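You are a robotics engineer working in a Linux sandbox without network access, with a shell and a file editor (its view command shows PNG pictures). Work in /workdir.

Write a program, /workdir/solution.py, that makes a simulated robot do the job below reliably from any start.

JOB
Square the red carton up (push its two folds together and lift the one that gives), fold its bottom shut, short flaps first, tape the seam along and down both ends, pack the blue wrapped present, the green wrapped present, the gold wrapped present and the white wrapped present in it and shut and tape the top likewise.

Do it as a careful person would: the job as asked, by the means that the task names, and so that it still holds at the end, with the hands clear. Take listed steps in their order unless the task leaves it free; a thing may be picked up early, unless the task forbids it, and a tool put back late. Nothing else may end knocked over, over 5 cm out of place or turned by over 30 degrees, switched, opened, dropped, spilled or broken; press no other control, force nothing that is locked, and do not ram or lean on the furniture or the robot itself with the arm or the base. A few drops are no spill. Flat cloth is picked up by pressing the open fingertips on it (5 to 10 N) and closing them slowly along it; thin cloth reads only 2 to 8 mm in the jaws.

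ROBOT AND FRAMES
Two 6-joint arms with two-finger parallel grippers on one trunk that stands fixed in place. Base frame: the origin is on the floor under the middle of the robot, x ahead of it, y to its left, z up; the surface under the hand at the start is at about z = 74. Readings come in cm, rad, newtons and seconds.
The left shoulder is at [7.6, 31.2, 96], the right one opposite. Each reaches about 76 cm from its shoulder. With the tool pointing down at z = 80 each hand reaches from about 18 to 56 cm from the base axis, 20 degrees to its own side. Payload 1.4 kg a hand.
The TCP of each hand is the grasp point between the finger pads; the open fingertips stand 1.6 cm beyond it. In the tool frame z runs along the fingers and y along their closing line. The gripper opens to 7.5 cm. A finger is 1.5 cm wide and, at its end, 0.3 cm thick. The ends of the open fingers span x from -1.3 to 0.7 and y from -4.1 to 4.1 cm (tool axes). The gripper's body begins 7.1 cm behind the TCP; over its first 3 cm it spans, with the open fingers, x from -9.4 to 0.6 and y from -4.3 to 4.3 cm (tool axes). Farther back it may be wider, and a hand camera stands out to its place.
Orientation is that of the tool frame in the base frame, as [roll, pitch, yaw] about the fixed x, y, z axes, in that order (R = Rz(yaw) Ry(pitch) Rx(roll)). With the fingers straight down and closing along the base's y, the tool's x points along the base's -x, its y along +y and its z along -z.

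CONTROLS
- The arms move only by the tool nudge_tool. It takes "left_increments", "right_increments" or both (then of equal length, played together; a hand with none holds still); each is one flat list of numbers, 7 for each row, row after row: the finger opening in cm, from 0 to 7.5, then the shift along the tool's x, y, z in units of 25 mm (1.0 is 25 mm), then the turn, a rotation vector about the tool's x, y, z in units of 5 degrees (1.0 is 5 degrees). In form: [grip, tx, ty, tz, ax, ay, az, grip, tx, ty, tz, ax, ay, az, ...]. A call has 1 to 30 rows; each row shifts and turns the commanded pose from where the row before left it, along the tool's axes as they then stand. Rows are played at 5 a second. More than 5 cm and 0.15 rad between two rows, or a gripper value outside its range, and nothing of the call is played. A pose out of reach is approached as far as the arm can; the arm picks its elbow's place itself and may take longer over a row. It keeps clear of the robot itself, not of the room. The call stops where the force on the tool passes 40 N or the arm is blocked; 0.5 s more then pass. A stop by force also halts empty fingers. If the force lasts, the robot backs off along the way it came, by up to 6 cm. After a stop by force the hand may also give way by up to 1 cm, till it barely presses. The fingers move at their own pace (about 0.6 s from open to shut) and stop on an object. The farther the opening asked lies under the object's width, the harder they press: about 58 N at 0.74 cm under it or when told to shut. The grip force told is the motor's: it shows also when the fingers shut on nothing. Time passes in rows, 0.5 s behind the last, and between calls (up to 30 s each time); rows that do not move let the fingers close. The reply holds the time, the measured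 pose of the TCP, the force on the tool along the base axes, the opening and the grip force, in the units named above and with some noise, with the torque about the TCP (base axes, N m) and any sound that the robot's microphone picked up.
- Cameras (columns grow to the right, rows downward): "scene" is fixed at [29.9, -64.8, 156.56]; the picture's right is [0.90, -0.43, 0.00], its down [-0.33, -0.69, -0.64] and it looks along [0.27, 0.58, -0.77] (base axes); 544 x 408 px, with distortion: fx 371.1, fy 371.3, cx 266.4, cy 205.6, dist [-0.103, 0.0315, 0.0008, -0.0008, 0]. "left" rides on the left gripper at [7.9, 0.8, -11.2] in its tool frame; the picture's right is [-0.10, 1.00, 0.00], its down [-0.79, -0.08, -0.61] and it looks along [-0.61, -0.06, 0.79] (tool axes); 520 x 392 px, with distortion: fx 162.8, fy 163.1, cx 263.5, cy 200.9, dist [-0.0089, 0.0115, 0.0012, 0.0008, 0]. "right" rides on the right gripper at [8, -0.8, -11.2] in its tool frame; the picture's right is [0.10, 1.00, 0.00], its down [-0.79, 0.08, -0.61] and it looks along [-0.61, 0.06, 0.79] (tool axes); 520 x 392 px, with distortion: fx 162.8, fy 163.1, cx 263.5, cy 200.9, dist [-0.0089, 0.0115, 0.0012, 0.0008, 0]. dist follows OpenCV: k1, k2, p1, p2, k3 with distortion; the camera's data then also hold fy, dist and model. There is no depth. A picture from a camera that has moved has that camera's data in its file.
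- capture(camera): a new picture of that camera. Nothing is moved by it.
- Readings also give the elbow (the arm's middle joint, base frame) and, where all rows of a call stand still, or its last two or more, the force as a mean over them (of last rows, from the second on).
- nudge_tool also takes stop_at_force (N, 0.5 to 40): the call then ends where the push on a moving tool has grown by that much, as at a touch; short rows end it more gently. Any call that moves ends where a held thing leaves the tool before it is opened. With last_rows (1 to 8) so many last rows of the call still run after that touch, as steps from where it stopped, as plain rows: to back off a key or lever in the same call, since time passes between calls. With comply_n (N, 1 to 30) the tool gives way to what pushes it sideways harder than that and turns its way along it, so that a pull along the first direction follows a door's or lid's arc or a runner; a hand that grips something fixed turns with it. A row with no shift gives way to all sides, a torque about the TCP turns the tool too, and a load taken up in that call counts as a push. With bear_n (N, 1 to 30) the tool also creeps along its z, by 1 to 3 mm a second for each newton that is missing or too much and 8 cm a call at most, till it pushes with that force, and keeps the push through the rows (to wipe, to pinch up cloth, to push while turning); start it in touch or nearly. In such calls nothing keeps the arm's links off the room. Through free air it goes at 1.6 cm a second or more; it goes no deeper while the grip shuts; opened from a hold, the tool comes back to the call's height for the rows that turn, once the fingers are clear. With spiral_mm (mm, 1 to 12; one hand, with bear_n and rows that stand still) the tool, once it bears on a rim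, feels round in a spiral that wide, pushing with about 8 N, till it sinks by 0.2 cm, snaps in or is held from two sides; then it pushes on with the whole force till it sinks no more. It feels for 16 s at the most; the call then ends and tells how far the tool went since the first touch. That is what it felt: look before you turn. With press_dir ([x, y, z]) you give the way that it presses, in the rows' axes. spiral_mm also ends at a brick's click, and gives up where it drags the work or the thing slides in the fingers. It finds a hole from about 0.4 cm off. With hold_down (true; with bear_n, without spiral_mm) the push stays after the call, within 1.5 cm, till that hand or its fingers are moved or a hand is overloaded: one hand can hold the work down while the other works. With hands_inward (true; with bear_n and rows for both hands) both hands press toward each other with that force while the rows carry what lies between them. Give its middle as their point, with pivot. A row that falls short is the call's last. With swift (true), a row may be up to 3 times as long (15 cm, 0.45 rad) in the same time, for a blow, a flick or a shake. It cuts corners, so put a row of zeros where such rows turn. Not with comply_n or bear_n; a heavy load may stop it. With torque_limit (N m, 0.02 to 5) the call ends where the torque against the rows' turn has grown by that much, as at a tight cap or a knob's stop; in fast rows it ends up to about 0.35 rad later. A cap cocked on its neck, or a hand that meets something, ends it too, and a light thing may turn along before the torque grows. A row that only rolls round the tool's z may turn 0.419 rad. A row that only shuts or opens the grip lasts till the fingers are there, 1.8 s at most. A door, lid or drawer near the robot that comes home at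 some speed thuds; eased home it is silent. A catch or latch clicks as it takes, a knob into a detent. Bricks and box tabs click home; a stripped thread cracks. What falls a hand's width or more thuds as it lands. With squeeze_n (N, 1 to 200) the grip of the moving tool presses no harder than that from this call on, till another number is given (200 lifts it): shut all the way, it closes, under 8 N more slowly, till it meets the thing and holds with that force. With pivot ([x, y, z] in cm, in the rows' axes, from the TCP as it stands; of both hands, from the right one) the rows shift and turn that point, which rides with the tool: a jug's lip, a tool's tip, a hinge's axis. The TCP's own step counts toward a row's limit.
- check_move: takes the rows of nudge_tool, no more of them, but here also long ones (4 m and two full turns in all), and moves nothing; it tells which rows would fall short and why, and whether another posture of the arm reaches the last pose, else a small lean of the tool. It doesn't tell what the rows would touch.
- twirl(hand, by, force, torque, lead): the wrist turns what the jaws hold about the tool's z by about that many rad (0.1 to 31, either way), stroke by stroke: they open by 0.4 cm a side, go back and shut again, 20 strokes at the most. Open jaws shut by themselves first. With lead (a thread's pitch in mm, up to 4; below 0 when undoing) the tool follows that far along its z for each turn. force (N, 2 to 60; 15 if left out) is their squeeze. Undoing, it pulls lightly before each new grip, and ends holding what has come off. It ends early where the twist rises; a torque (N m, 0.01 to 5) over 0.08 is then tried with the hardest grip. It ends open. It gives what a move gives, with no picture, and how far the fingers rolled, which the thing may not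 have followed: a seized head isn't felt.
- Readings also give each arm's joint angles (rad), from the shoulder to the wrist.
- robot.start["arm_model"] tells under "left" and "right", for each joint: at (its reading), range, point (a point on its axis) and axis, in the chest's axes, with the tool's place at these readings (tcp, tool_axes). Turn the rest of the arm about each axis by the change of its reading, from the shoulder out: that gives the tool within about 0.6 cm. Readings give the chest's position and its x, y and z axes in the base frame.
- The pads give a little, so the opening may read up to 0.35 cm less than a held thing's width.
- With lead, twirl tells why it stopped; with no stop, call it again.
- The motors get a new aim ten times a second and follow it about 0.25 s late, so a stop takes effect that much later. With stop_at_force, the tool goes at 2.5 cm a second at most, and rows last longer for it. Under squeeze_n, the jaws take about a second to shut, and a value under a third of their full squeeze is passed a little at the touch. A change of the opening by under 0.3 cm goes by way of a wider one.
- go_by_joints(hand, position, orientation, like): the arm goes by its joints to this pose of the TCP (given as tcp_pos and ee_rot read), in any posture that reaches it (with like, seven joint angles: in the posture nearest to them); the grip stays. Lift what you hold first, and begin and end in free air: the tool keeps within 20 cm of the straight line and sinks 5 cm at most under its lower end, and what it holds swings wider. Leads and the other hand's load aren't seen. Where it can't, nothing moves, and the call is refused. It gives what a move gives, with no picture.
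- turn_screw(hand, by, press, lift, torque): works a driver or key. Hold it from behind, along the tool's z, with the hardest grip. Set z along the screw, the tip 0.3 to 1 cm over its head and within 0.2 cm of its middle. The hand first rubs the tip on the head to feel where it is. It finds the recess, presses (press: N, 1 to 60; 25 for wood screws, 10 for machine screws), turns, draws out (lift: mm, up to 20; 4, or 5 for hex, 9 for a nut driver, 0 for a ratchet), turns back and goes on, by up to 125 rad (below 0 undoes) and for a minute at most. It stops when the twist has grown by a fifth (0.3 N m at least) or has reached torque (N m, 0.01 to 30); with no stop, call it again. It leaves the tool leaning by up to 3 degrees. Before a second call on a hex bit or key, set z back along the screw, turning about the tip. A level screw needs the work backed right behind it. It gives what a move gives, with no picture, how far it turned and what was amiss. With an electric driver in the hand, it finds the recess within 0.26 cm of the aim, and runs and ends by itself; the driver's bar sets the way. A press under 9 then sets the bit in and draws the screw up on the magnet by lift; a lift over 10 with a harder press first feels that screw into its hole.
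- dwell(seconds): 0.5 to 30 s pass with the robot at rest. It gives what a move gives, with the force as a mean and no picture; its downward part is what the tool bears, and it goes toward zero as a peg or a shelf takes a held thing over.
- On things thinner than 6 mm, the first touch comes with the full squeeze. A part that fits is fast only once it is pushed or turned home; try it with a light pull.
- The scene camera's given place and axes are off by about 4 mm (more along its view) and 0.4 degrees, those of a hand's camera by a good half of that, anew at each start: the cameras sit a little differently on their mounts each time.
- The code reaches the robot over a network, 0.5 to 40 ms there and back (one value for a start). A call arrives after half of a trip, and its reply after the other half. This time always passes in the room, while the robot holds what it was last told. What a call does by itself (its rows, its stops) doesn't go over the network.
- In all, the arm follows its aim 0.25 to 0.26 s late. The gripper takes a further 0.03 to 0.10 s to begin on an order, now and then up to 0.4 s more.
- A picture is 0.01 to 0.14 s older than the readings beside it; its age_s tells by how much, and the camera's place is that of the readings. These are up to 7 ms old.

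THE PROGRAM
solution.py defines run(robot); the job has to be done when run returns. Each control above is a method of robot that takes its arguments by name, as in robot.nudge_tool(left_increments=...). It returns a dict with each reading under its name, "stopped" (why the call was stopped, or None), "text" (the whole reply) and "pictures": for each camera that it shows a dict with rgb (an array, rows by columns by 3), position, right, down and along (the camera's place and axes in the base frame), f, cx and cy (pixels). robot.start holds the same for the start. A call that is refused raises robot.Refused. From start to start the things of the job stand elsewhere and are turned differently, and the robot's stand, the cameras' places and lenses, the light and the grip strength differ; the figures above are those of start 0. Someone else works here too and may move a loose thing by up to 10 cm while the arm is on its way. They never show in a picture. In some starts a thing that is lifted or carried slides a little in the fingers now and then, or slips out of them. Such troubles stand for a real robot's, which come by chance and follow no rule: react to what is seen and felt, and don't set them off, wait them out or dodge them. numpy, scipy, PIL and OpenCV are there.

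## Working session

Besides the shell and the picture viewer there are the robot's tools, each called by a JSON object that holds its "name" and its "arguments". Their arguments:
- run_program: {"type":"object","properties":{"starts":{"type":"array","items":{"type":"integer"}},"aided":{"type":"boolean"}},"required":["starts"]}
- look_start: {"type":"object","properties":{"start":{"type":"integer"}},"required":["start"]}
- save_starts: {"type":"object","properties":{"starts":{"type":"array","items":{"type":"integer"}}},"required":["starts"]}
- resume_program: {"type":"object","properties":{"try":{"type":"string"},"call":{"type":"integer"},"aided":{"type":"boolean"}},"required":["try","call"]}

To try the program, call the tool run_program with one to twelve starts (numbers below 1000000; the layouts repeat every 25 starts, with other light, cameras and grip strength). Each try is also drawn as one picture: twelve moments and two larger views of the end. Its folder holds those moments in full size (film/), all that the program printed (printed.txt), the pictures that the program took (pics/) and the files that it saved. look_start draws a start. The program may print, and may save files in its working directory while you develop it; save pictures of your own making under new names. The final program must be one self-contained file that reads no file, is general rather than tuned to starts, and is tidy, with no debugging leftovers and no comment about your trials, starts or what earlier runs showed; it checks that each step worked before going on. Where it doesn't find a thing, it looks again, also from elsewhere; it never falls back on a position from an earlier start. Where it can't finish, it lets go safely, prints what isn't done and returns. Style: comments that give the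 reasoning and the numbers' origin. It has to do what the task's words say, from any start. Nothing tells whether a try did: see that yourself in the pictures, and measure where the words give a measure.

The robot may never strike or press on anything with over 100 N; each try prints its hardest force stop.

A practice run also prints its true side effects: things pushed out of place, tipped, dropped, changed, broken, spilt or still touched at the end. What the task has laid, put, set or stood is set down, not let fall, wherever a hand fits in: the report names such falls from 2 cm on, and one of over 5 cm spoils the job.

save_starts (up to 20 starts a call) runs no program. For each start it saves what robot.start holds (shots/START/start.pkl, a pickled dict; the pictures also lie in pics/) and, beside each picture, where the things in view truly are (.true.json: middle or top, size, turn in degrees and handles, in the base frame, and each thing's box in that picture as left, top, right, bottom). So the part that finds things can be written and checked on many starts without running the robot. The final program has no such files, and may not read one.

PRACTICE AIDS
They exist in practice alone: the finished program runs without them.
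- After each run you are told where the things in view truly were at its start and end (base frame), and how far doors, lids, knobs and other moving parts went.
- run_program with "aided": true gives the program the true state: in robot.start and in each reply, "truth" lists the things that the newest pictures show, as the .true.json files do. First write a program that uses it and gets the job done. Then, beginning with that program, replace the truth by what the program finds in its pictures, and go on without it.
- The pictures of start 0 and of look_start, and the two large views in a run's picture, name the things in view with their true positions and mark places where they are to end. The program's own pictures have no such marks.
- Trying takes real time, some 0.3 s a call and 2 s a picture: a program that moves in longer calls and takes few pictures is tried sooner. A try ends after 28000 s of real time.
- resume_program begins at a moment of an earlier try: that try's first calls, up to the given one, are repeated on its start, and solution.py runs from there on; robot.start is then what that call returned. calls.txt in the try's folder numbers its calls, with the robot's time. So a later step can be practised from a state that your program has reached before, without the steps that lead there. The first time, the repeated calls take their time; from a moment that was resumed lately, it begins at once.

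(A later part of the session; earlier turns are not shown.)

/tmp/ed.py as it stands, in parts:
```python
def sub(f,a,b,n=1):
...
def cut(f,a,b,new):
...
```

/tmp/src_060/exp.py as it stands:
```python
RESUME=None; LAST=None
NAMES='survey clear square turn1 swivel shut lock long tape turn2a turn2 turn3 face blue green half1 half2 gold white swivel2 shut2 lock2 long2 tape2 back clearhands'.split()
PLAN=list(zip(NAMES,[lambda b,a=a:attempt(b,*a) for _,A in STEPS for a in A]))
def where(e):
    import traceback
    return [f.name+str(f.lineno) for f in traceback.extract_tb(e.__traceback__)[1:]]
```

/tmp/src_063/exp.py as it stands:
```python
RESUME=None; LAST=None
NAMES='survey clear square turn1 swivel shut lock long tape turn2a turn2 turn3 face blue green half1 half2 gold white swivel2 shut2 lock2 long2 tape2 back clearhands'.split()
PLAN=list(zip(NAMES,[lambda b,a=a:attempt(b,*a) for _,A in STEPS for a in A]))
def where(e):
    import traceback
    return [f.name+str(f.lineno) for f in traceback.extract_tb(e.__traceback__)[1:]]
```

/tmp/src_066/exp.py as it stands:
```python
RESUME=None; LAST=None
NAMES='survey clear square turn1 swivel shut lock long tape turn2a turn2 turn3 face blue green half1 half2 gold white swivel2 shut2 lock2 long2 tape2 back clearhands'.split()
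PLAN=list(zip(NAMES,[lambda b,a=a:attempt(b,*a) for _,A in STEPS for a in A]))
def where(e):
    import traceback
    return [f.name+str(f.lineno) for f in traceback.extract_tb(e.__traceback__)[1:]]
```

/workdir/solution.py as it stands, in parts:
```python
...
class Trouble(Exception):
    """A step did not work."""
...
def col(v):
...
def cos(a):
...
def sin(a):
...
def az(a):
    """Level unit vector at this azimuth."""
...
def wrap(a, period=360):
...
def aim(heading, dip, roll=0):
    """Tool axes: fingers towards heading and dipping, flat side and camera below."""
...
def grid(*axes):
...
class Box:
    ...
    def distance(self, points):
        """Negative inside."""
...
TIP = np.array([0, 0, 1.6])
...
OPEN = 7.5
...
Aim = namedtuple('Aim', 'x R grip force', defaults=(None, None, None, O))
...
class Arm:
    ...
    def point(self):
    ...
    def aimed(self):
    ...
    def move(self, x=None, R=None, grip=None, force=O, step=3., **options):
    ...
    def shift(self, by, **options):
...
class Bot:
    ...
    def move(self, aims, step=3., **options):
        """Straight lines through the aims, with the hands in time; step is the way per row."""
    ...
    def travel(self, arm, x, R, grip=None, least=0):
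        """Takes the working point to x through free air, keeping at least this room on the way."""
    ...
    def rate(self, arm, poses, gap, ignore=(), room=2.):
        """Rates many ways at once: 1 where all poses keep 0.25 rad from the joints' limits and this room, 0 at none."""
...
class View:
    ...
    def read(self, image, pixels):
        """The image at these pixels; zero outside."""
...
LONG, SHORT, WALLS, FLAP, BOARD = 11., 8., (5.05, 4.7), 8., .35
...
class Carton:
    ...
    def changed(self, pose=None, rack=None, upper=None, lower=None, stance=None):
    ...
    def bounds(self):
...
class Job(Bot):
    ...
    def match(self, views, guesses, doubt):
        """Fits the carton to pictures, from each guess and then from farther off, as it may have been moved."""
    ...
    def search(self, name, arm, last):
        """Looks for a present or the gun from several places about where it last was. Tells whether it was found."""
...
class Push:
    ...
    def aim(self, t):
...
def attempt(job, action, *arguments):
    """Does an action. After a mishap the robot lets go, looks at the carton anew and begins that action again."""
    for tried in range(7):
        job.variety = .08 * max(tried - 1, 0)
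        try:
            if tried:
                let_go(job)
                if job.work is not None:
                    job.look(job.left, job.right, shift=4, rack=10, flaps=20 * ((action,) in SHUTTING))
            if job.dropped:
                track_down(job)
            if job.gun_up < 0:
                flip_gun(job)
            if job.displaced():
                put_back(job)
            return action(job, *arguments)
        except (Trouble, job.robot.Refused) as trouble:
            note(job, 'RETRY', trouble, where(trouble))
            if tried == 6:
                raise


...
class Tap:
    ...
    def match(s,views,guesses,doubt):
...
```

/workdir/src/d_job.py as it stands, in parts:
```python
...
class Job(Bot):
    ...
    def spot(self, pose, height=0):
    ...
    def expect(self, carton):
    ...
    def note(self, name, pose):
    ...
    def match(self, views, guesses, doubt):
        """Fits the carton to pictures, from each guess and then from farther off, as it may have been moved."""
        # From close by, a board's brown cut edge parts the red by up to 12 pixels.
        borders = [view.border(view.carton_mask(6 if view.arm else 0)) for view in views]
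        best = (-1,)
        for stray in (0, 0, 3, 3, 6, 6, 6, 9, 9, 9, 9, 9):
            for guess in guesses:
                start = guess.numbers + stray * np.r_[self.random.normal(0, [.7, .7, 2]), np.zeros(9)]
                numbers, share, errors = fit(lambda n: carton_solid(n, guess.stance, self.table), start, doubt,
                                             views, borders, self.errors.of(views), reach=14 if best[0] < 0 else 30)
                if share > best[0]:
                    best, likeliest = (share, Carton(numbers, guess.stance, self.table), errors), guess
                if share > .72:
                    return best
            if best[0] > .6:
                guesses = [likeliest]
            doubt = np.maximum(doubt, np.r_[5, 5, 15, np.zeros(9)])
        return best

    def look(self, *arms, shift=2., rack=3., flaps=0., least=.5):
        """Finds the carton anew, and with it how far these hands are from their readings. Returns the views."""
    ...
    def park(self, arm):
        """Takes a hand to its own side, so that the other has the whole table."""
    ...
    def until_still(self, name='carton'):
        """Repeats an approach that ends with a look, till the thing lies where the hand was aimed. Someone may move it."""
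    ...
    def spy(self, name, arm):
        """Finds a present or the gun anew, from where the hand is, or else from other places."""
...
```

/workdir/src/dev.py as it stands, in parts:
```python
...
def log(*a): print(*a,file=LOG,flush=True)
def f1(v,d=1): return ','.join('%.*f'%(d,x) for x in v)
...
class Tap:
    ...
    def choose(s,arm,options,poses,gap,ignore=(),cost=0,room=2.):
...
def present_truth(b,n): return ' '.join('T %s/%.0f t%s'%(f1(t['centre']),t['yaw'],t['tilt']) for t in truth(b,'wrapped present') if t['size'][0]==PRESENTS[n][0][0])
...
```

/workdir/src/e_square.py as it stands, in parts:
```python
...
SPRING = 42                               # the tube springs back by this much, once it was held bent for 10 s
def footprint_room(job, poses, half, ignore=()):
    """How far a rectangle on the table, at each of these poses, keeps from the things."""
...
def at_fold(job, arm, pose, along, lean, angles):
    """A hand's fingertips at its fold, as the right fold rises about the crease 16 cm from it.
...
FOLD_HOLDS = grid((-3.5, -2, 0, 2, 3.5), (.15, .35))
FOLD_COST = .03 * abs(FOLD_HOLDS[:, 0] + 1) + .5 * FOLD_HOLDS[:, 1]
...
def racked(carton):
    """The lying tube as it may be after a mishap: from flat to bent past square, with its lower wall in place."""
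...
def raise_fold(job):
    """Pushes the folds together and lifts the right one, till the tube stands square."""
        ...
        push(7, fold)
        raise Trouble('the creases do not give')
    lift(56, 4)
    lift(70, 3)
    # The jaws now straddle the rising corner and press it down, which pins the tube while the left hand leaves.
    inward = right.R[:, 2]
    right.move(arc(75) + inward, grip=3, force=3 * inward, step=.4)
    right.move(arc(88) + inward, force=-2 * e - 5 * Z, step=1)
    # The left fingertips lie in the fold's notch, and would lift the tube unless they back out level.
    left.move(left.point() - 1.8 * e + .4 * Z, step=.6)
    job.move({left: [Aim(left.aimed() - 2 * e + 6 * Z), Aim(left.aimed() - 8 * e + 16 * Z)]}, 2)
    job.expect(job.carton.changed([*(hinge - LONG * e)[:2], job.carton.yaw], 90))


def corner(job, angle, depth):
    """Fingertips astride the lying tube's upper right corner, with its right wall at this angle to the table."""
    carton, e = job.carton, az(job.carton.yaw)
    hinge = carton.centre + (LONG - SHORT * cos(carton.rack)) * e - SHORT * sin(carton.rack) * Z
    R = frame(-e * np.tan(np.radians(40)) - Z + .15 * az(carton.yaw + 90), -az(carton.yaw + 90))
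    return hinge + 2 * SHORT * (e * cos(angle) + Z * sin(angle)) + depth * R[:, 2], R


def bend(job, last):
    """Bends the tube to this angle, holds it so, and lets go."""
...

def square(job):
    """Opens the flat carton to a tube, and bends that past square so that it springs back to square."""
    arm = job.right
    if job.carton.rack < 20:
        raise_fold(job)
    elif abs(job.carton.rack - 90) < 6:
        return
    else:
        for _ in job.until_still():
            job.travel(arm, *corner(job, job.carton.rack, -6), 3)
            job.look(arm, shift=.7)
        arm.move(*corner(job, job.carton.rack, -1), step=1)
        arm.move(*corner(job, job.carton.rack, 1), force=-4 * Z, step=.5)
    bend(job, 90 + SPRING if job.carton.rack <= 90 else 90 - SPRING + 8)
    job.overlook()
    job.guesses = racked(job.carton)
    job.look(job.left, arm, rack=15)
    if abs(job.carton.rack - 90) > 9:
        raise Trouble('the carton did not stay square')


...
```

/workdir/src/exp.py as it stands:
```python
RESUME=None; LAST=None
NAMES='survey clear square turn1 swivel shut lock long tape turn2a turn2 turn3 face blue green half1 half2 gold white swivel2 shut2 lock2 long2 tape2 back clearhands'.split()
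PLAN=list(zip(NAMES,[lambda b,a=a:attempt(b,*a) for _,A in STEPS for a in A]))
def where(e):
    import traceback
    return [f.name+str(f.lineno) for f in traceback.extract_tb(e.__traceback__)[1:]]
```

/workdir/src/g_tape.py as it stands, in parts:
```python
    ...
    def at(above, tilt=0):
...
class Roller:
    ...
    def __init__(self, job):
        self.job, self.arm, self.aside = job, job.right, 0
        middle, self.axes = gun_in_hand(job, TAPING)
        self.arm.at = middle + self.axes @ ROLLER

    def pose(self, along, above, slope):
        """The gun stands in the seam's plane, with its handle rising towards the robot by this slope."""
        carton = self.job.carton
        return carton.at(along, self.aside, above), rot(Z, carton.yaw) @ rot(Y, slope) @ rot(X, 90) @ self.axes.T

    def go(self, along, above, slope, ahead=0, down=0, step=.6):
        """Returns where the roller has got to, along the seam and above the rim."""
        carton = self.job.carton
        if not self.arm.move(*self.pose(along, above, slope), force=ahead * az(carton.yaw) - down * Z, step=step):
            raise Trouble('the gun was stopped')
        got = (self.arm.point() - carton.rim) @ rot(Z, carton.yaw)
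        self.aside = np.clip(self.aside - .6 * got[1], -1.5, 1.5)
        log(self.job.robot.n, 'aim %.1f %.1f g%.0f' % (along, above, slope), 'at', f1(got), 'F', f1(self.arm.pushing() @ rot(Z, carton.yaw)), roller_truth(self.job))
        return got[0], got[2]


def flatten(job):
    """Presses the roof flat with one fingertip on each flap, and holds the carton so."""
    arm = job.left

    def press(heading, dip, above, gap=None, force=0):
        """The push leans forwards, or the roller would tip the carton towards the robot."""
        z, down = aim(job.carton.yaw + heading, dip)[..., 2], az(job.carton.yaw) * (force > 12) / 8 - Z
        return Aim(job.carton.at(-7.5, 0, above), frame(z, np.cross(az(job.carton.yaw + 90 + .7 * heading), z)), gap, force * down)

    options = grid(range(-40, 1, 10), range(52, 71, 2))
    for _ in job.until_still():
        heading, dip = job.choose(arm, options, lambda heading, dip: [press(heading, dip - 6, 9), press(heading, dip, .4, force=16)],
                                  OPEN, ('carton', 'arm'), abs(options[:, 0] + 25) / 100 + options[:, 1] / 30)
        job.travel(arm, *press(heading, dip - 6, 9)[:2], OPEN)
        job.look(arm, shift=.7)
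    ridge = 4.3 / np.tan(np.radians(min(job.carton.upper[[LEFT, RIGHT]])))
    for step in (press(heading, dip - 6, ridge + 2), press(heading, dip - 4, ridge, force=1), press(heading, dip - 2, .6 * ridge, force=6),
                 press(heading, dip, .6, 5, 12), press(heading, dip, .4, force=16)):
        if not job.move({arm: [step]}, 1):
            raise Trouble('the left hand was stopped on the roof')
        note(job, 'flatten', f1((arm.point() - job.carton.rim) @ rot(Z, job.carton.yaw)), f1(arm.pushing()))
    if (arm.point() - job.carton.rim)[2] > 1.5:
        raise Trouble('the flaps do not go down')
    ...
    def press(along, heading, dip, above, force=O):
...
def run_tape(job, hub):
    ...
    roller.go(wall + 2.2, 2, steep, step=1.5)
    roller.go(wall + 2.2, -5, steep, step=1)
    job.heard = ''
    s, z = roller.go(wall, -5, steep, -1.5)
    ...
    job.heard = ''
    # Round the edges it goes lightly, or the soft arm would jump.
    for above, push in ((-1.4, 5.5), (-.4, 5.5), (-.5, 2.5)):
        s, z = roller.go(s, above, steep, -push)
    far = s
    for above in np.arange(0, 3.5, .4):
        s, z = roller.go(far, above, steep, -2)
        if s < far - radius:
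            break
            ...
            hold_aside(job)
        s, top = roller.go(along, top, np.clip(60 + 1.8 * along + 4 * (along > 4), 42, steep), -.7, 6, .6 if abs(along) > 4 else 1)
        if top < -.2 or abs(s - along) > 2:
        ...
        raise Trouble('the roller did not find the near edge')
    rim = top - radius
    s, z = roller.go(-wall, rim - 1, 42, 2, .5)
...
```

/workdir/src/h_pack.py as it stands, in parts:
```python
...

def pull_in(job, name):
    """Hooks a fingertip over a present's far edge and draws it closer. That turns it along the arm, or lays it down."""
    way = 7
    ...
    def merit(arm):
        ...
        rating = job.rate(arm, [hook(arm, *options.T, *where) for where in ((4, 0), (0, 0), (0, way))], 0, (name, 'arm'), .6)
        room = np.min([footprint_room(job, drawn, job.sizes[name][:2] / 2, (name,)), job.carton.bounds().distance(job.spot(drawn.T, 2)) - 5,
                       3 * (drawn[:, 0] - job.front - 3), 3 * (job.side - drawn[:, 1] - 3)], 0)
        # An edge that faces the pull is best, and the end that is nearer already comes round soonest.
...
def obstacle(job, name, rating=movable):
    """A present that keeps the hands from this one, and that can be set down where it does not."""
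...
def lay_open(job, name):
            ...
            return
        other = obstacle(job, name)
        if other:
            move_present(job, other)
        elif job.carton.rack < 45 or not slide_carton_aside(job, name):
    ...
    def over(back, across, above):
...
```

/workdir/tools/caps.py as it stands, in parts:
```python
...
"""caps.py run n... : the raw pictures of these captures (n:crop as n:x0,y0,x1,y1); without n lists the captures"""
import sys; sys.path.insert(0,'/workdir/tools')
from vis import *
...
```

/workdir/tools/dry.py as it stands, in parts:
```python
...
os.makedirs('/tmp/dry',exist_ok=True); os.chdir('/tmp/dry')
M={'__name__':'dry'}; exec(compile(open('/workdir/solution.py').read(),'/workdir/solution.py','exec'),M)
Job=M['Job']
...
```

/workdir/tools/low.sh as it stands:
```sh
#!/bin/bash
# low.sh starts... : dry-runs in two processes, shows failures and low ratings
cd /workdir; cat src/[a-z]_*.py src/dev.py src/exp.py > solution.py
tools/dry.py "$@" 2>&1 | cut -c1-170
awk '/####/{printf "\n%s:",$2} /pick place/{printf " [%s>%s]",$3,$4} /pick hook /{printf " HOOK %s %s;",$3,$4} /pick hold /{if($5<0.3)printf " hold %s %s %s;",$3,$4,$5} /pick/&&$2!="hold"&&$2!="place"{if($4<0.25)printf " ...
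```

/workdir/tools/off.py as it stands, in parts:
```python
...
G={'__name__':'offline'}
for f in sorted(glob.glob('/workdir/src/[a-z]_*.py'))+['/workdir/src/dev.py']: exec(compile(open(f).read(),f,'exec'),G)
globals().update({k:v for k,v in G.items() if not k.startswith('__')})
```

```bash
cd /workdir; cat > /tmp/e.py <<'E'
import sys; sys.path.insert(0,'/workdir/tools')
from ed import *
sub('d_job.py',"""                if share > best[0]:
                    best, likeliest""","""                numbers[3] = wrap(numbers[3] - 70, 180) + 70        # walls at -40 degrees make the same tube as at 140
                if share > best[0]:
                    best, likeliest""")
sub('e_square.py',"""    # The left fingertips lie in the fold's notch, and would lift the tube unless they back out level.
    left.move(left.point() - 1.8 * e + .4 * Z, step=.6)
    job.move({left: [Aim(left.aimed() - 2 * e + 6 * Z), Aim(left.aimed() - 8 * e + 16 * Z)]}, 2)
    job.expect(job.carton.changed([*(hinge - LONG * e)[:2], job.carton.yaw], 90))
""","""    job.expect(job.carton.changed([*(hinge - LONG * e)[:2], job.carton.yaw], 90))
    leave_fold(job)


def leave_fold(job):
    \"\"\"The left fingertips lie in the fold's notch, and would lift the tube unless they back out level.\"\"\"
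    left, e = job.left, az(job.carton.yaw)
    left.move(left.point() - 1.8 * e + .4 * Z, step=.6)
    job.move({left: [Aim(left.aimed() - 2 * e + 6 * Z), Aim(left.aimed() - 8 * e + 16 * Z)]}, 2)
""")
cut('e_square.py','def square(job):','    bend(job, 90 + SPRING if','''def take_corner(job):
    """Sets the right hand on the corner of a tube that is partly open. A low one would slide, so it is raised against the left hand."""
    left, right, low = job.left, job.right, job.carton.rack < 70

    def lower_fold(*hold):
        return at_fold(job, left, racked(job.carton)[0].numbers, *hold, [0])[0]

    for _ in job.until_still():
        if low:
            hold = job.choose(left, FOLD_HOLDS, lambda *hold: [(lower_fold(*hold)[0] + .6 * Z, lower_fold(*hold)[1])], .4, ('carton', 'arm'), FOLD_COST, .6)
            job.travel(left, lower_fold(*hold)[0] + 10 * Z, lower_fold(*hold)[1], 0)
        job.travel(right, *corner(job, job.carton.rack, -6), 3)
        job.look(left, right, shift=.7)
    carton, e = job.carton, az(job.carton.yaw)
    if low:
        x, R = lower_fold(*hold)
        job.move({left: [Aim(x + 1.5 * Z, R), Aim(x, force=-2 * Z)]}, .8)
        left.move(left.point() + 1.2 * e, force=e - Z, step=.2)
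    right.move(*corner(job, carton.rack, -1), step=1)
    right.move(*corner(job, carton.rack, 1), force=-4 * Z * (not low), step=.5)
    if low:
        angles = np.linspace(carton.rack, 88, 6)
        job.move({left: [Aim(force=4 * e - 3 * Z)] * len(angles), right: [Aim(*corner(job, angle, 1), force=-4 * e) for angle in angles]}, 1)
        right.move(force=-2 * e - 5 * Z, step=1)
        job.expect(racked(carton)[3])
        leave_fold(job)


def square(job):
    """Opens the flat carton to a tube, and bends that past square so that it springs back to square."""
    if job.carton.rack < 20:
        raise_fold(job)
    elif abs(job.carton.rack - 90) < 6:
        return
    else:
        take_corner(job)
''')
sub('e_square.py',"job.look(job.left, arm, rack=15)","job.look(job.left, job.right, rack=15)")

sub('g_tape.py',"self.job, self.arm, self.aside = job, job.right, 0\n","self.job, self.arm = job, job.right\n        self.miss = np.zeros(3)           # how far the arm tends to be off its aim, in the carton's axes\n")
sub('g_tape.py',"carton.at(along, self.aside, above)","carton.at(*[along, 0, above] - self.miss)")
sub('g_tape.py',"self.aside = np.clip(self.aside - .6 * got[1], -1.5, 1.5)","self.miss[1] = np.clip(self.miss[1] + .6 * got[1], -1.5, 1.5)")
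sub('g_tape.py',"""    roller.go(wall + 2.2, -5, steep, step=1)
""","""    s, z = roller.go(wall + 2.2, -5, steep, step=1)
    # Of the miss in free air, 0.3 cm upwards are the joints' friction. The rest stays, and would falsify the forces.
    roller.miss += np.clip([s - wall - 2.1, 0, z + 4.7], -1, 1)
""")
cut('g_tape.py',"    # Round the edges it goes lightly","    for above in np.arange(0, 3.5","""    # Round the edges it goes lightly, or the soft arm would jump.
    far = s + .2
    for above in (-1.4, -.4):
        if z < -1.6:
            s, z = roller.go(s, above, steep, -5.5)
    far = max(far, roller.go(s, -.5, steep, -2.5)[0])
""")
cut('g_tape.py',"        s, top = roller.go(along, top, np.clip(","    rim = top - radius","""        s, z = roller.go(along, top, np.clip(60 + 1.8 * along + 4 * (along > 4), 42, steep), -.7, 6, .6 if abs(along) > 4 else 1)
        if along > -9 and (z < -.2 or abs(s - along) > 2):
            raise Trouble('the roller does not run along the top')
        top = z if along > -9 else top
    while z > top - 1.2:
        along -= .5
        if along < -15:
            raise Trouble('the roller did not find the near edge')
        s, z = roller.go(along + .2, top, 42, 0, 2.5)
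""")
sub('g_tape.py',"""        job.travel(arm, *press(heading, dip - 6, 9)[:2], OPEN)
        job.look(arm, shift=.7)""","""        job.travel(arm, *press(heading, dip - 6, 9)[:2], OPEN)
        job.look(arm, shift=.7, least=.4)        # the gun hides much of the carton from the fixed camera""")

sub('h_pack.py','''def pull_in(job, name):
    """Hooks a fingertip over a present's far edge and draws it closer. That turns it along the arm, or lays it down."""''','''def lay_down(job, name):
    """Takes a present that stands on end by its top and tips it over. Tells whether a hand could.

    The hand turns it by 30 degrees, past its balance. Held lightly, it then turns on between the fingertips as they sink.
    """
    def tipped(turn, dip, sense, angle, above=0):
        pose, size = job.places[name], job.sizes[name]
        ahead, half, high = az(pose[2] + turn) * col(sense), np.where(turn % 180, size[1], size[0]) / 2, size[2] - 1.3
        R = aim(pose[2] + turn, dip + sense * min(angle, 30))
        return job.spot(pose, above) + ahead * col(half * (1 - cos(angle)) + high * sin(angle)) + Z * col(high * cos(angle) + half * sin(angle)) + R @ TIP, R

    def merit(arm):
        lying = np.c_[(tipped(*options.T, 90)[0] - Z)[:, :2], job.places[name][2] + options[:, 0]]
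        room = np.min([footprint_room(job, lying, np.array([2, 3]), (name,)), job.carton.bounds().distance(job.spot(lying.T, 2)) - 3,
                       lying[:, 0] - job.front - 2, job.side - lying[:, 1] - 2], 0)
        rating = job.rate(arm, [tipped(*options.T, *stage) for stage in ((0, 5), (0, 0), (30, 0), (70, 0), (70, 5))], 6.4, (name, 'arm'), .6)
        # It is best laid on a broad face.
        return np.minimum(np.minimum(rating, room), .6 - .2 * (options[:, 0] % 180 > 0))

    options = grid(range(0, 360, 90), range(36, 89, 4), (1, -1))
    for _ in job.until_still(name):
        arm = max(job.left, job.right, key=lambda arm: merit(arm).max())
        option = options[merit(arm).argmax()]
        log('   pick tip', arm.name, '%.2f' % merit(arm).max(), option)
        if merit(arm).max() < 0:
            return False
        job.park(job.other(arm))
        job.travel(arm, *tipped(*option, 0, 7), OPEN)
        job.spy(name, arm)
    job.move({arm: [tipped(*option, 0, above) for above in (4, 0)]}, 1)
    arm.move(grip=0, squeeze_n=5)
    job.move({arm: [Aim(*tipped(*option, angle), force=-Z * (angle > 30)) for angle in range(10, 71, 10)]}, .7)
    arm.move(grip=OPEN, squeeze_n=200)
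    arm.shift(7 * Z, step=1.5)
    job.spy(name, arm)
    note(job, 'tipped', f1(job.places[name]), present_truth(job, name))
    return True


def pull_in(job, name):
    """Hooks a fingertip over a present's far edge and draws it closer. That turns it along the arm."""''')
sub('h_pack.py',"""        room = np.min([footprint_room(job, drawn, job.sizes[name][:2] / 2, (name,)), job.carton.bounds().distance(job.spot(drawn.T, 2)) - 5,
                       3 * (drawn[:, 0] - job.front - 3), 3 * (job.side - drawn[:, 1] - 3)], 0)""","""        room = np.min([footprint_room(job, drawn, job.sizes[name][:2] / 2, (name,)), job.carton.bounds().distance(job.spot(drawn.T, 2)) - 5,
                       10 * (drawn[:, 0] - job.front - 3), 10 * (job.side - drawn[:, 1] - 3)], 0)""")
sub('h_pack.py',"""            return
        other = obstacle(job, name)
        if other:""","""            return
        if job.sizes[name][2] > 6 and lay_down(job, name):
            continue
        other = obstacle(job, name)
        if other:""")
E
python3 /tmp/e.py; sed -i "1s/.*/RESUME=('072_start138','gold',450); LAST='gold'/" src/exp.py; cat src/[a-z]_*.py src/dev.py src/exp.py > solution.py; python3 tools/caps.py 072_start138 | tr ' ' '\n' | grep -E '^4[2-6]' | tr '\n' ' '; grep -nE 'see|RETRY|pick|==' runs/072_start142*/log.txt | awk -F: '$1>0' | sed -n '/== square/,$p' | cut -c1-170 | head -30
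```

```text
43s 44l 45r 420r 423l 436s 437l 438r 441l 442s 445l 450l 453l 458l 461l 466l 469l 127:== square 122 t196
128:132 see 45.2,-22.0,74.6/-90 r2 f0,0,0,0 q0.84 l 0.0,1.4,-1.8,0.2,4.9,1.3 r -0.1,-0.1,-0.5,1.1,0.5,-0.8 T 45.0,-21.7,74.7/-90 r2  
129:   pick raise_fold left 0.91 [0.   0.15]
130:   pick raise_fold right 0.91 [-2.    0.15]
131:137 see 45.0,-21.8,74.6/-90 r2 f0,0,0,0 q0.85 l -0.2,1.3,-1.0,-0.9,5.5,1.5 r -0.0,-0.1,-0.4,1.1,0.7,-1.0 T 45.0,-21.7,74.7/-90 r2  
132:   pick raise_fold left 0.91 [0.   0.15]
133:   pick raise_fold right 0.91 [-2.    0.15]
134:142 see 44.9,-21.8,74.6/-90 r2 f0,0,0,0 q0.85 l -0.2,1.3,-1.0,-0.9,5.7,1.5 r -0.0,-0.1,-0.4,1.1,0.9,-0.9 T 45.0,-21.7,74.7/-90 r2  
140:159 see 44.9,-8.2,79.4/-91 r-40 f0,0,0,0 q0.60 l -0.3,1.2,-1.1,-1.1,6.1,2.3 T 45.2,-7.7,80.0/- r135  12s
141:163 see 44.9,-16.9,82.3/-91 r94 f0,0,0,0 q0.67 l -0.3,0.9,-0.5,-2.2,6.2,2.2 T 45.0,-16.9,82.4/- r93  3s
142:167 see 45.2,-17.0,77.8/-93 r25 f0,0,0,0 q0.78 l -0.3,0.9,-0.7,-1.7,6.2,2.2 T 45.2,-16.8,78.1/-94 r28  
143:175 see 45.6,-16.1,79.3/-93 r39 f0,0,0,0 q0.79 l -0.1,0.7,-1.0,-0.6,5.0,2.2 r 0.2,-0.4,-0.3,1.1,0.6,-0.8 T 45.4,-15.9,79.3/-93 r38  
144:175 RETRY the carton did not stay square ['square1355'] T 45.4,-15.9,79.3/-93 r38 
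145:183 see 45.7,-16.1,79.3/-93 r39 f0,0,0,0 q0.80 l -0.1,0.7,-0.9,-0.7,5.0,1.9 r 0.2,-0.4,-0.4,1.1,0.5,-0.7 T 45.4,-15.9,79.3/-93 r38  
146:186 see 45.4,-16.2,79.3/-93 r38 f0,0,0,0 q0.74 r 0.1,-0.3,-0.4,1.2,0.9,-1.0 T 45.4,-15.9,79.3/-93 r-  
148:191 see 47.6,3.2,79.0/-97 r36 f0,0,0,0 q0.67 l -0.1,0.6,-0.9,-0.8,5.0,1.9 T 47.4,3.5,78.9/-98 r34  9s
150:194 see 50.3,19.6,78.2/-101 r29 f0,0,0,0 q0.76 l -0.2,0.6,-0.9,-0.7,5.1,1.9 T 50.3,19.8,78.2/-102 r28  5s
151:194 RETRY the right hand cannot reach [50. 19. 90.] ['square1350', 'bend1322', 'move336', 'play299', 'row260'] T 50.3,19.8,78.2/-102 r28 
152:202 see 50.4,20.2,79.2/-101 r37 f0,0,0,0 q0.80 l -0.2,0.6,-1.0,-0.6,5.1,1.9 r 0.2,-0.3,-0.5,1.5,0.6,-0.7 T 50.4,20.4,79.2/-102 r37  
153:205 see 50.2,20.3,79.2/-102 r38 f0,0,0,0 q0.74 r 0.0,-0.5,-0.6,0.3,1.6,-0.8 T 50.4,20.4,79.2/-102 r37  
154:207 RETRY the right hand cannot reach [50. 19. 90.] ['square1350', 'bend1322', 'move336', 'play299', 'row260'] T 50.4,20.4,79.2/-102 r37 
155:215 see 50.4,20.2,79.2/-101 r37 f0,0,0,0 q0.80 l -0.2,0.6,-1.0,-0.7,5.1,1.9 r 0.1,-0.2,-0.5,1.9,0.2,-0.8 T 50.4,20.4,79.2/-102 r37  
156:218 see 50.3,20.1,79.2/-102 r37 f0,0,0,0 q0.77 r 0.0,-0.4,-0.4,0.7,1.4,-0.8 T 50.4,20.4,79.2/-102 r37  
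157:220 RETRY the right hand cannot reach [50. 19. 90.] ['square1350', 'bend1322', 'move336', 'play299', 'row260'] T 50.4,20.4,79.2/-102 r37 
159:229 see 50.3,20.2,79.2/-101 r37 f0,0,0,0 q0.79 l -0.2,0.6,-1.0,-0.5,5.1,1.9 r 0.2,-0.3,-0.3,1.1,0.9,-0.7 T 50.4,20.4,79.2/-102 r37  
160:232 see 50.2,20.2,79.2/-101 r37 f0,0,0,0 q0.77 r 0.2,-0.6,-0.6,-0.0,1.6,-0.7 T 50.4,20.4,79.2/-102 r37  
161:234 RETRY the right hand cannot reach [50. 19. 90.] ['square1350', 'bend1322', 'move336', 'play299', 'row260'] T 50.2,20.0,78.5/-102 r31 
162:242 see 50.4,20.2,79.2/-102 r37 f0,0,0,0 q0.81 l -0.2,0.6,-1.0,-0.6,5.1,1.9 r 0.1,-0.2,-0.3,1.8,0.5,-0.8 T 50.4,20.4,79.2/-102 r37  
163:245 see 50.2,20.2,79.2/-102 r38 f0,0,0,0 q0.76 r 0.2,-0.5,-0.4,0.4,1.6,-0.7 T 50.4,20.4,79.2/-102 r37  
164:247 RETRY the right hand cannot reach [50. 19. 90.] ['square1350', 'bend1322', 'move336', 'play299', 'row260'] T 50.4,20.4,79.2/-102 r37 
```

{"name": "resume_program", "arguments": {"try": "072_start138", "call": 449, "aided": true}}

```text
start 138: the program ran to its end; ended at 891 s after 68 calls; force stops 0; side effects: none; picture: runs/073_start138/film.png
truly, at the start (base frame, cm): red carton middle [46.7, -13.4, 74.2], turned -84.0 degrees; wrapped present middle [41.9, 3.3, 75.9], turned -7.0 degrees; red carton inside top [42.3, -13.9, 82.3], turned -84.0 degrees; wrapped present middle [38.7, 16.1, 76.0], turned 124.0 degrees; wrapped present middle [63.2, 6.8, 75.7], turned -67.0 degrees; wrapped present middle [53.8, 6.9, 76.0], turned -3.0 degrees; red carton back bottom flap middle [39.4, -30.3, 75.1], turned to 0.0 degrees (shut 90.0, open 0.0); red carton front bottom flap middle [37.7, -14.4, 74.2], turned to 0.0 degrees (shut 90.0, open 0.0); red carton left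 bottom flap middle [37.7, -11.4, 74.8], turned to 0.0 degrees (shut 90.0, open 0.0); red carton back wall middle [48.5, -29.3, 75.1], turned to 178.0 degrees (shut 90.0, open 0.0); red carton left wall middle [46.4, -10.4, 74.8], turned to 2.0 degrees (shut 90.0, open 0.0); red carton back top flap middle [57.5, -28.4, 75.1], turned to 0.0 degrees (shut 90.0, open 0.0); red carton left top flap middle [55.1, -9.5, 74.8], turned to 0.0 degrees (shut 90.0, open 0.0); red carton front top flap middle [55.8, -12.5, 74.2], turned to 0.0 degrees (shut 90.0, open 0.0); kettle switch middle [68.8, 51.3, 85.8], turned to 0.0 degrees (shut 0.0, open 14.0); mug middle [65.5, 75.0, 86.7], turned -150.0 degrees
truly, at the end (base frame, cm): red carton middle [44.0, -20.3, 79.2], turned -164.0 degrees; wrapped present middle [36.1, -8.9, 76.6], turned -162.0 degrees; wrapped present middle [38.0, -17.1, 76.7], turned -166.0 degrees; wrapped present middle [45.9, -7.4, 76.4], turned -164.0 degrees; wrapped present middle [53.8, 6.6, 76.0], turned -1.0 degrees; red carton back top flap middle [39.6, -4.5, 88.4], turned to 0.1 degrees (shut 90.0, open 0.0); red carton left top flap middle [52.6, -9.4, 88.0], turned to 0.1 degrees (shut 90.0, open 0.0); red carton front top flap middle [44.0, -20.3, 88.4], turned to -0.2 degrees (shut 90.0, open 0.0); red carton right top flap middle [31.0, -15.4, 88.0], turned to 0.0 degrees (shut 90.0, open 0.0); red carton back wall middle [39.6, -4.5, 79.2], turned to 90.0 degrees (shut 90.0, open 0.0); red carton left wall middle [52.6, -9.4, 79.2], turned to 90.0 degrees (shut 90.0, open 0.0); red carton left bottom flap middle [48.6, -10.4, 74.5], turned to 89.7 degrees (shut 90.0, open 0.0); red carton right wall middle [31.0, -15.4, 79.2],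 turned to 90.0 degrees (shut 90.0, open 0.0); red carton back bottom flap middle [40.7, -8.4, 74.2], turned to 90.0 degrees (shut 90.0, open 0.0); red carton front bottom flap middle [42.9, -16.3, 74.2], turned to 90.0 degrees (shut 90.0, open 0.0); red carton right bottom flap middle [34.9, -14.3, 74.5], turned to 89.7 degrees (shut 90.0, open 0.0)
truly, parts that move: red carton back bottom flap turns from 90 (shut) to 0 (open) degrees: 0 at the start, -0.1 to 90.3 on the way, 90 at the end; red carton front bottom flap turns from 90 (shut) to 0 (open) degrees: 0 at the start, 0 to 90.3 on the way, 90 at the end; red carton left bottom flap turns from 90 (shut) to 0 (open) degrees: 0 at the start, 0 to 129 on the way, 89.7 at the end; red carton back wall turns from 90 (shut) to 0 (open) degrees: 178 at the start, 45 to 178 on the way, 90 at the end; red carton left wall turns from 90 (shut) to 0 (open) degrees: 2 at the start, 2 to 135 on the way, 90 at the end; red carton back top flap turns from 90 (shut) to 0 (open) degrees: 0 at the start, -1.1 to 6.5 on the way, 0.1 at the end; red carton left top flap turns from 90 (shut) to 0 (open) degrees: 0 at the start, 0 to 0.1 on the way, 0.1 at the end; red carton front top flap turns from 90 (shut) to 0 (open) degrees: 0 at the start, -0.5 to 8.1 on the way, -0.2 at the end
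```

```bash
cd /workdir; cut -c1-150 runs/073*/log.txt | grep -v 'down' | head -40;  sed -i "1s/.*/RESUME=('072_start142','square',184); LAST='square'/" src/exp.py; cat src/[a-z]_*.py src/dev.py src/exp.py > solution.py; python3 tools/caps.py 072_start142 | tr ' ' '\n' | grep -E '^1[78].[a-z]' | tr '\n' ' '
```

```text
== gold 449 t781
   pick tip left -0.00 [180.  60.  -1.]
   pick hook left 1.69 [ 0.  0. 54.]
   find gold 56.9,12.5,46.5 0.32
   find gold 56.2,12.7,41.4 0.39
   find gold 55.2,13.2,132.4 0.42
   pick hook left 1.96 [ 1. 30. 66.]
   find gold 57.9,13.6,51.2 0.39
   find gold 55.7,14.2,52.0 0.57
   find gold 54.7,13.6,140.4 0.72
   find gold 53.3,11.5,-0.1 0.52
   find gold 52.0,11.5,94.2 0.56
   find gold 51.3,11.8,2.4 0.81
460 pulled 51.3,11.8,2.4 T 51.5,12.0,77.5/168 t90 T 41.8,-12.3,79.2/-164 r90 bb90 fb90 lb90
   pick tip left 0.40 [90. 88.  1.]
   find gold 62.8,24.0,158.6 0.01
   find gold 51.4,13.1,88.8 0.36
   find gold 51.3,11.8,0.5 0.42
   find gold 51.3,20.2,89.9 0.27
   find gold 51.0,19.8,92.3 0.90
   find gold 51.0,19.4,1.4 0.91
469 tipped 51.0,19.4,1.4 T 51.5,19.9,76.5/90 t90 T 41.8,-12.3,79.2/-164 r90 bb90 fb90 lb90
   pick tip left 0.60 [ 0. 36.  1.]
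   find gold 56.9,19.4,82.5 0.43
   find gold 51.4,19.7,93.1 0.73
   find gold 50.0,19.5,3.5 0.50
   pick tip left 0.40 [270.  36.   1.]
   find gold 58.0,20.1,92.0 0.41
   find gold 51.4,19.9,91.7 0.69
   find gold 49.6,19.9,3.9 0.46
   find gold 55.7,20.1,91.2 0.86
   find gold 54.8,20.1,91.7 0.45
   find gold 57.2,19.9,-0.1 0.39
481 tipped 55.7,20.1,91.2 T 55.9,19.9,75.7/90 t0 T 41.8,-12.3,79.2/-164 r90 bb90 fb90 lb90
   pick hold gold left 0.78 [180.  76.]
   find gold 55.6,20.0,91.3 0.83
   find gold 55.7,17.6,-0.8 0.37
   find gold 55.7,22.1,92.3 0.52
   pick hold gold left 0.80 [180.  76.]
488 took gold gap 4.98 55.6,20.0,91.3 T 55.9,19.9,75.7/91 t0 T 41.8,-12.3,79.2/-164 r90 bb90 lb90
173s 174l 175r 181s 182l 183r 185s 186r 
```

```bash
cd /workdir; sed -i "1s/.*/RESUME=('072_start142','square',181); LAST='square'/" src/exp.py; cat src/[a-z]_*.py src/dev.py src/exp.py > solution.py
```

```text
(no output)
```

{"name": "resume_program", "arguments": {"try": "072_start142", "call": 180, "aided": true}}

```text
start 142: the program ran to its end; ended at 376 s after 23 calls; force stops 0; side effects: none; picture: runs/074_start142/film.png
truly, at the start (base frame, cm): red carton middle [50.1, -16.0, 74.2], turned -87.0 degrees; wrapped present middle [50.5, 9.4, 75.9], turned 167.0 degrees; red carton inside top [45.6, -16.3, 82.3], turned -87.0 degrees; wrapped present middle [38.5, 12.7, 76.0], turned 81.0 degrees; wrapped present middle [67.4, -5.3, 75.7], turned 79.0 degrees; wrapped present middle [66.3, 7.3, 76.0], turned -107.0 degrees; red carton left bottom flap middle [41.2, -13.5, 74.8], turned to 0.0 degrees (shut 90.0, open 0.0); red carton front bottom flap middle [41.0, -16.5, 74.2], turned to 0.0 degrees (shut 90.0, open 0.0);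 red carton back bottom flap middle [41.8, -32.5, 75.1], turned to 0.0 degrees (shut 90.0, open 0.0); red carton left wall middle [49.9, -13.0, 74.8], turned to 2.0 degrees (shut 90.0, open 0.0); red carton back wall middle [51.0, -32.0, 75.1], turned to 178.0 degrees (shut 90.0, open 0.0); red carton left top flap middle [58.6, -12.5, 74.8], turned to 0.0 degrees (shut 90.0, open 0.0); red carton front top flap middle [59.2, -15.5, 74.2], turned to 0.0 degrees (shut 90.0, open 0.0); red carton back top flap middle [60.1, -31.5, 75.1], turned to 0.0 degrees (shut 90.0, open 0.0)
truly, at the end (base frame, cm): red carton middle [45.2, -11.3, 74.2], turned -94.0 degrees; wrapped present middle [46.2, 11.0, 75.9], turned -106.0 degrees; wrapped present middle [38.2, 13.3, 76.0], turned 76.0 degrees; wrapped present middle [38.6, 21.9, 77.4], turned 93.0 degrees; wrapped present middle [56.2, 9.8, 76.0], turned -57.0 degrees; red carton left bottom flap middle [37.3, 0.9, 82.4], turned to 0.1 degrees (shut 90.0, open 0.0); red carton back bottom flap middle [36.1, -9.9, 90.5], turned to 0.0 degrees (shut 90.0, open 0.0); red carton right bottom flap middle [35.6, -21.4, 82.3], turned to 0.0 degrees (shut 90.0, open 0.0); red carton left wall middle [46.0, 0.2, 82.4], turned to 92.6 degrees (shut 90.0, open 0.0); red carton right wall middle [44.4, -22.1, 82.4], turned to 92.6 degrees (shut 90.0, open 0.0); red carton back wall middle [45.2, -10.5, 90.5], turned to 87.4 degrees (shut 90.0, open 0.0); red carton right top flap middle [53.1, -22.7, 82.3], turned to 0.0 degrees (shut 90.0, open 0.0); red carton left top flap middle [54.7, -0.4, 82.4], turned to 0.2 degrees (shut 90.0, open 0.0); red carton back top flap middle [54.3, -11.2, 90.5], turned to 0.0 degrees (shut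 90.0, open 0.0); red carton front bottom flap middle [36.1, -10.6, 74.2], turned to 0.2 degrees (shut 90.0, open 0.0); blue tape gun middle [59.7, -51.7, 76.9], turned 35.0 degrees
truly, parts that move: red carton left bottom flap turns from 90 (shut) to 0 (open) degrees: 0 at the start, 0 to 0.1 on the way, 0.1 at the end; red carton front bottom flap turns from 90 (shut) to 0 (open) degrees: 0 at the start, 0 to 0.3 on the way, 0.2 at the end; red carton back bottom flap turns from 90 (shut) to 0 (open) degrees: 0 at the start, 0 to 0 on the way, 0 at the end; red carton left wall turns from 90 (shut) to 0 (open) degrees: 2 at the start, 2 to 135 on the way, 92.6 at the end; red carton back wall turns from 90 (shut) to 0 (open) degrees: 178 at the start, 45 to 178 on the way, 87.4 at the end; red carton left top flap turns from 90 (shut) to 0 (open) degrees: 0 at the start, 0 to 0.4 on the way, 0.2 at the end; red carton front top flap turns from 90 (shut) to 0 (open) degrees: 0 at the start, 0 to 0.2 on the way, 0.1 at the end; red carton back top flap turns from 90 (shut) to 0 (open) degrees: 0 at the start, 0 to 0 on the way, 0 at the end
```

```bash
cd /workdir; cut -c1-170 runs/074*/log.txt | head -30; grep -nE 'note\((job|self)|log\(|shot\(|f1\(|where\(|_truth' src/[a-ik-z]_*.py | cut -c1-140
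```

```text
== square 180 t329
   pick take_corner left 0.01 [2.   0.15]
185 see 45.3,-16.1,79.2/-93 r37 f0,0,0,0 q0.80 l -0.1,1.1,-0.6,-1.6,6.0,2.0 r 0.0,-0.3,-0.5,1.0,0.9,-0.9 T 45.4,-15.9,79.3/-93 r38  
196 see 45.8,-5.8,79.8/-95 r137 f0,0,0,0 q0.73 l -0.2,0.9,-0.4,-2.3,5.9,2.5 T 45.6,-5.6,80.0/- r135  
203 see 45.4,-11.2,82.3/-94 r93 f0,0,0,0 q0.84 l -0.1,0.7,-0.9,-0.7,5.2,2.1 r 0.2,-0.3,-0.4,1.1,0.8,-0.7 T 45.2,-10.9,82.3/-94 r93  
== turn1 203 t375
src/c_see.py:31:        logs = np.log(cv2.GaussianBlur(self.rgb, (0, 0), .7) + 2)
src/d_job.py:86:    def note(self, name, pose):
src/d_job.py:199:        note(self, 'took', name, 'gap %.2f' % arm.gap(), f1(self.places[name]), gun_truth(self) if name == 'gun' else prese
src/d_job.py:255:            log('   find', name, f1(pose), '%.2f' % score)
src/d_job.py:288:        red = view.on_level(np.argwhere(view.carton_mask())[:, ::-1], job.table + 1)
src/e_square.py:57:    cost = np.where((poses == now).all(1), 0, np.inf).reshape(shape)
src/e_square.py:68:        way.insert(0, near[np.argmin(cost[tuple(near.T)] + np.where(moves.any(1), .99 * norm(moves), 1e9) * toll[tuple(wa
src/e_square.py:158:        note(job, 'lift', angle, force, f1(left.pushing()), f1(right.pushing()), '%.1f' % (span - norm(right.point() - l
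src/f_shut.py:81:        log('      %s th %.0f got %.0f r %.1f M %.0f/%.0f' % (self.arm.name[0], angle, got, radius, self.moment, self.arm.p
src/f_shut.py:128:            note(job)
src/f_shut.py:168:    note(job, 'pressed', f1(right.point() - press(*way, -.7)[0]))
src/f_shut.py:173:        note(job, 'pinch', angles[-1], f1(left.point() - left.aimed()), f1(rotvec(left.pose()[1] @ left.R.T)))
src/g_tape.py:119:    note(job, 'hangs', gun_truth(job))
src/g_tape.py:124:    note(job, 'over', gun_truth(job))
src/g_tape.py:127:    note(job, 'touch', gun_truth(job))
src/g_tape.py:130:        note(job, 'down', gun_truth(job), arm.gap())
src/g_tape.py:159:        log(self.job.robot.n, 'aim %.1f %.1f g%.0f' % (along, above, slope), 'at', f1(got), 'F', f1(self.arm.pushing() @ r
src/g_tape.py:183:        note(job, 'flatten', f1((arm.point() - job.carton.rim) @ rot(Z, job.carton.yaw)), f1(arm.pushing()))
src/g_tape.py:222:    note(job, 'hub %.2f' % ((hub & now).sum() / (hub | now).sum()), hub.sum(), roller_truth(job))
src/g_tape.py:295:        log('   tape', where, brown, seen)
src/h_pack.py:59:        log('   pick hold', name, arm.name, '%.2f' % score, way)
src/h_pack.py:128:    score = score + np.where(score > 0, later, -1) - norm(poses[:, :2] - job.places[name][:2]) / 150
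src/h_pack.py:144:    log('   pick place', name, '%.2f' % score[best], '%.2f' % later[best], poses[best], tried.sum())
src/h_pack.py:155:        ahead, half, high = az(pose[2] + turn) * col(sense), np.where(turn % 180, size[1], size[0]) / 2, size[2] - 1.3
src/h_pack.py:171:        log('   pick tip', arm.name, '%.2f' % merit(arm).max(), option)
src/h_pack.py:183:    note(job, 'tipped', f1(job.places[name]), present_truth(job, name))
src/h_pack.py:197:        point = job.spot(pose, size[2] - 1) + out * col(np.where(end, size[1], size[0]) / 2) + az(pose[2]) * col(end * (si
src/h_pack.py:219:        log('   pick hook', arm.name, '%.2f' % merit(arm).max(), option)
src/h_pack.py:231:    note(job, 'pulled', f1(job.places[name]), present_truth(job, name))
src/h_pack.py:314:    log('   inside', name, (seen & (view.read(view.red, pixels) < .7)).sum(), seen.sum(), len(seen))
src/h_pack.py:346:            note(job, 'down', f1((arm.point() - x) @ rot(Z, job.carton.yaw)), f1(arm.pushing()))
src/h_pack.py:368:    note(job, 'packed', present_truth(job, name))
src/i_run.py:118:            note(job, 'RETRY', trouble, where(trouble))
```

```bash
cd /workdir; ls runs/072_start145* | head; head -c 700 runs/072_start145*/calls.txt; cat > src/head.txt <<'E'
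"""Squares up a flat carton, shuts and tapes its bottom, packs four presents in it, and shuts and tapes its top.

Everything is found in the pictures: the carton by fitting a model of its twelve boards to the red outline, which also
tells how far the hands are off their readings, and the other things by their colours. The arms are soft, so forces are
set by leading the command, and are read from how far the joints lag. Each action checks its result, and after a mishap
the robot lets go, looks again and begins that action anew.
"""
E
cat > tools/final.py <<'E'
#!/usr/bin/env python3
import glob,re,ast
s=open('/workdir/src/head.txt').read()+''.join(open(f).read() for f in sorted(glob.glob('/workdir/src/[a-z]_*.py')))
s='\n'.join(l for l in s.split('\n') if not re.match(r'\s+(note\((job|self)|log\()',l))
s=s.replace("""        except (Trouble, job.robot.Refused) as trouble:
            if tried == 6""","""        except (Trouble, job.robot.Refused) as trouble:
            print('Beginning anew: %s.' % trouble)
            if tried == 6""") if False else s.replace("except (Trouble, job.robot.Refused) as trouble:","except (Trouble, job.robot.Refused):")
ast.parse(s); assert not re.search(r'\b(f1|shot|\w+_truth)\(',s)
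open('/workdir/solution.py','w').write(s); open('/workdir/final_solution.py','w').write(s); print(len(s.split('\n')),'lines, longest',max(map(len,s.split('\n'))))
E
chmod +x tools/final.py; tools/final.py; python3 -m pyflakes solution.py 2>&1 | head; sed -i "1s/.*/RESUME=None; LAST=None/" src/exp.py; tools/low.sh 100 101 102 103
```

```text
calls.txt
film
film.png
log.txt
marks.pkl
pics
printed.txt
rec.pkl
solution.py
1 2.0 s nudge_tool
2 4.1 s nudge_tool
3 4.1 s capture
4 4.2 s capture
5 4.3 s capture
6 8.0 s nudge_tool
7 8.0 s capture
8 8.1 s capture
9 11.1 s nudge_tool
10 11.1 s capture
11 11.2 s capture
12 18.0 s nudge_tool
13 19.7 s nudge_tool
14 19.7 s capture
15 20.7 s nudge_tool
16 21.9 s nudge_tool
17 23.2 s nudge_tool
18 25.7 s nudge_tool
19 27.1 s nudge_tool
20 28.8 s nudge_tool
21 30.5 s nudge_tool
22 31.7 s nudge_tool
23 32.9 s nudge_tool
24 34.4 s nudge_tool
25 35.2 s nudge_tool
26 36.7 s nudge_tool
27 36.7 s capture
28 37.8 s nudge_tool
29 38.9 s nudge_tool
30 40.2 s nudge_tool
31 42.5 s nudge_tool
32 43.9 s nudge_tool
33 47.1 s nudge_tool
34 48.8 s nudge_tool
35 49.8 s nudge_tool
36 50.5 s2514 lines, longest 168
python3.13: No module named pyflakes
100 dry ok sim 845 cpu 26.9
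101 dry ok sim 790 cpu 22.8
102 dry ok sim 765 cpu 25.8
103 dry ok sim 793 cpu 36.6

100: HOOK left 1.82; HOOK left 1.86; [blue>1.65] [green>1.70] [gold>1.67] [white>1.61]
101: [blue>1.69] [white>1.60] [gold>1.69]
102: [gold>1.68] [blue>1.18]
103: [blue>1.64] [gold>1.64] [white>1.65]
```

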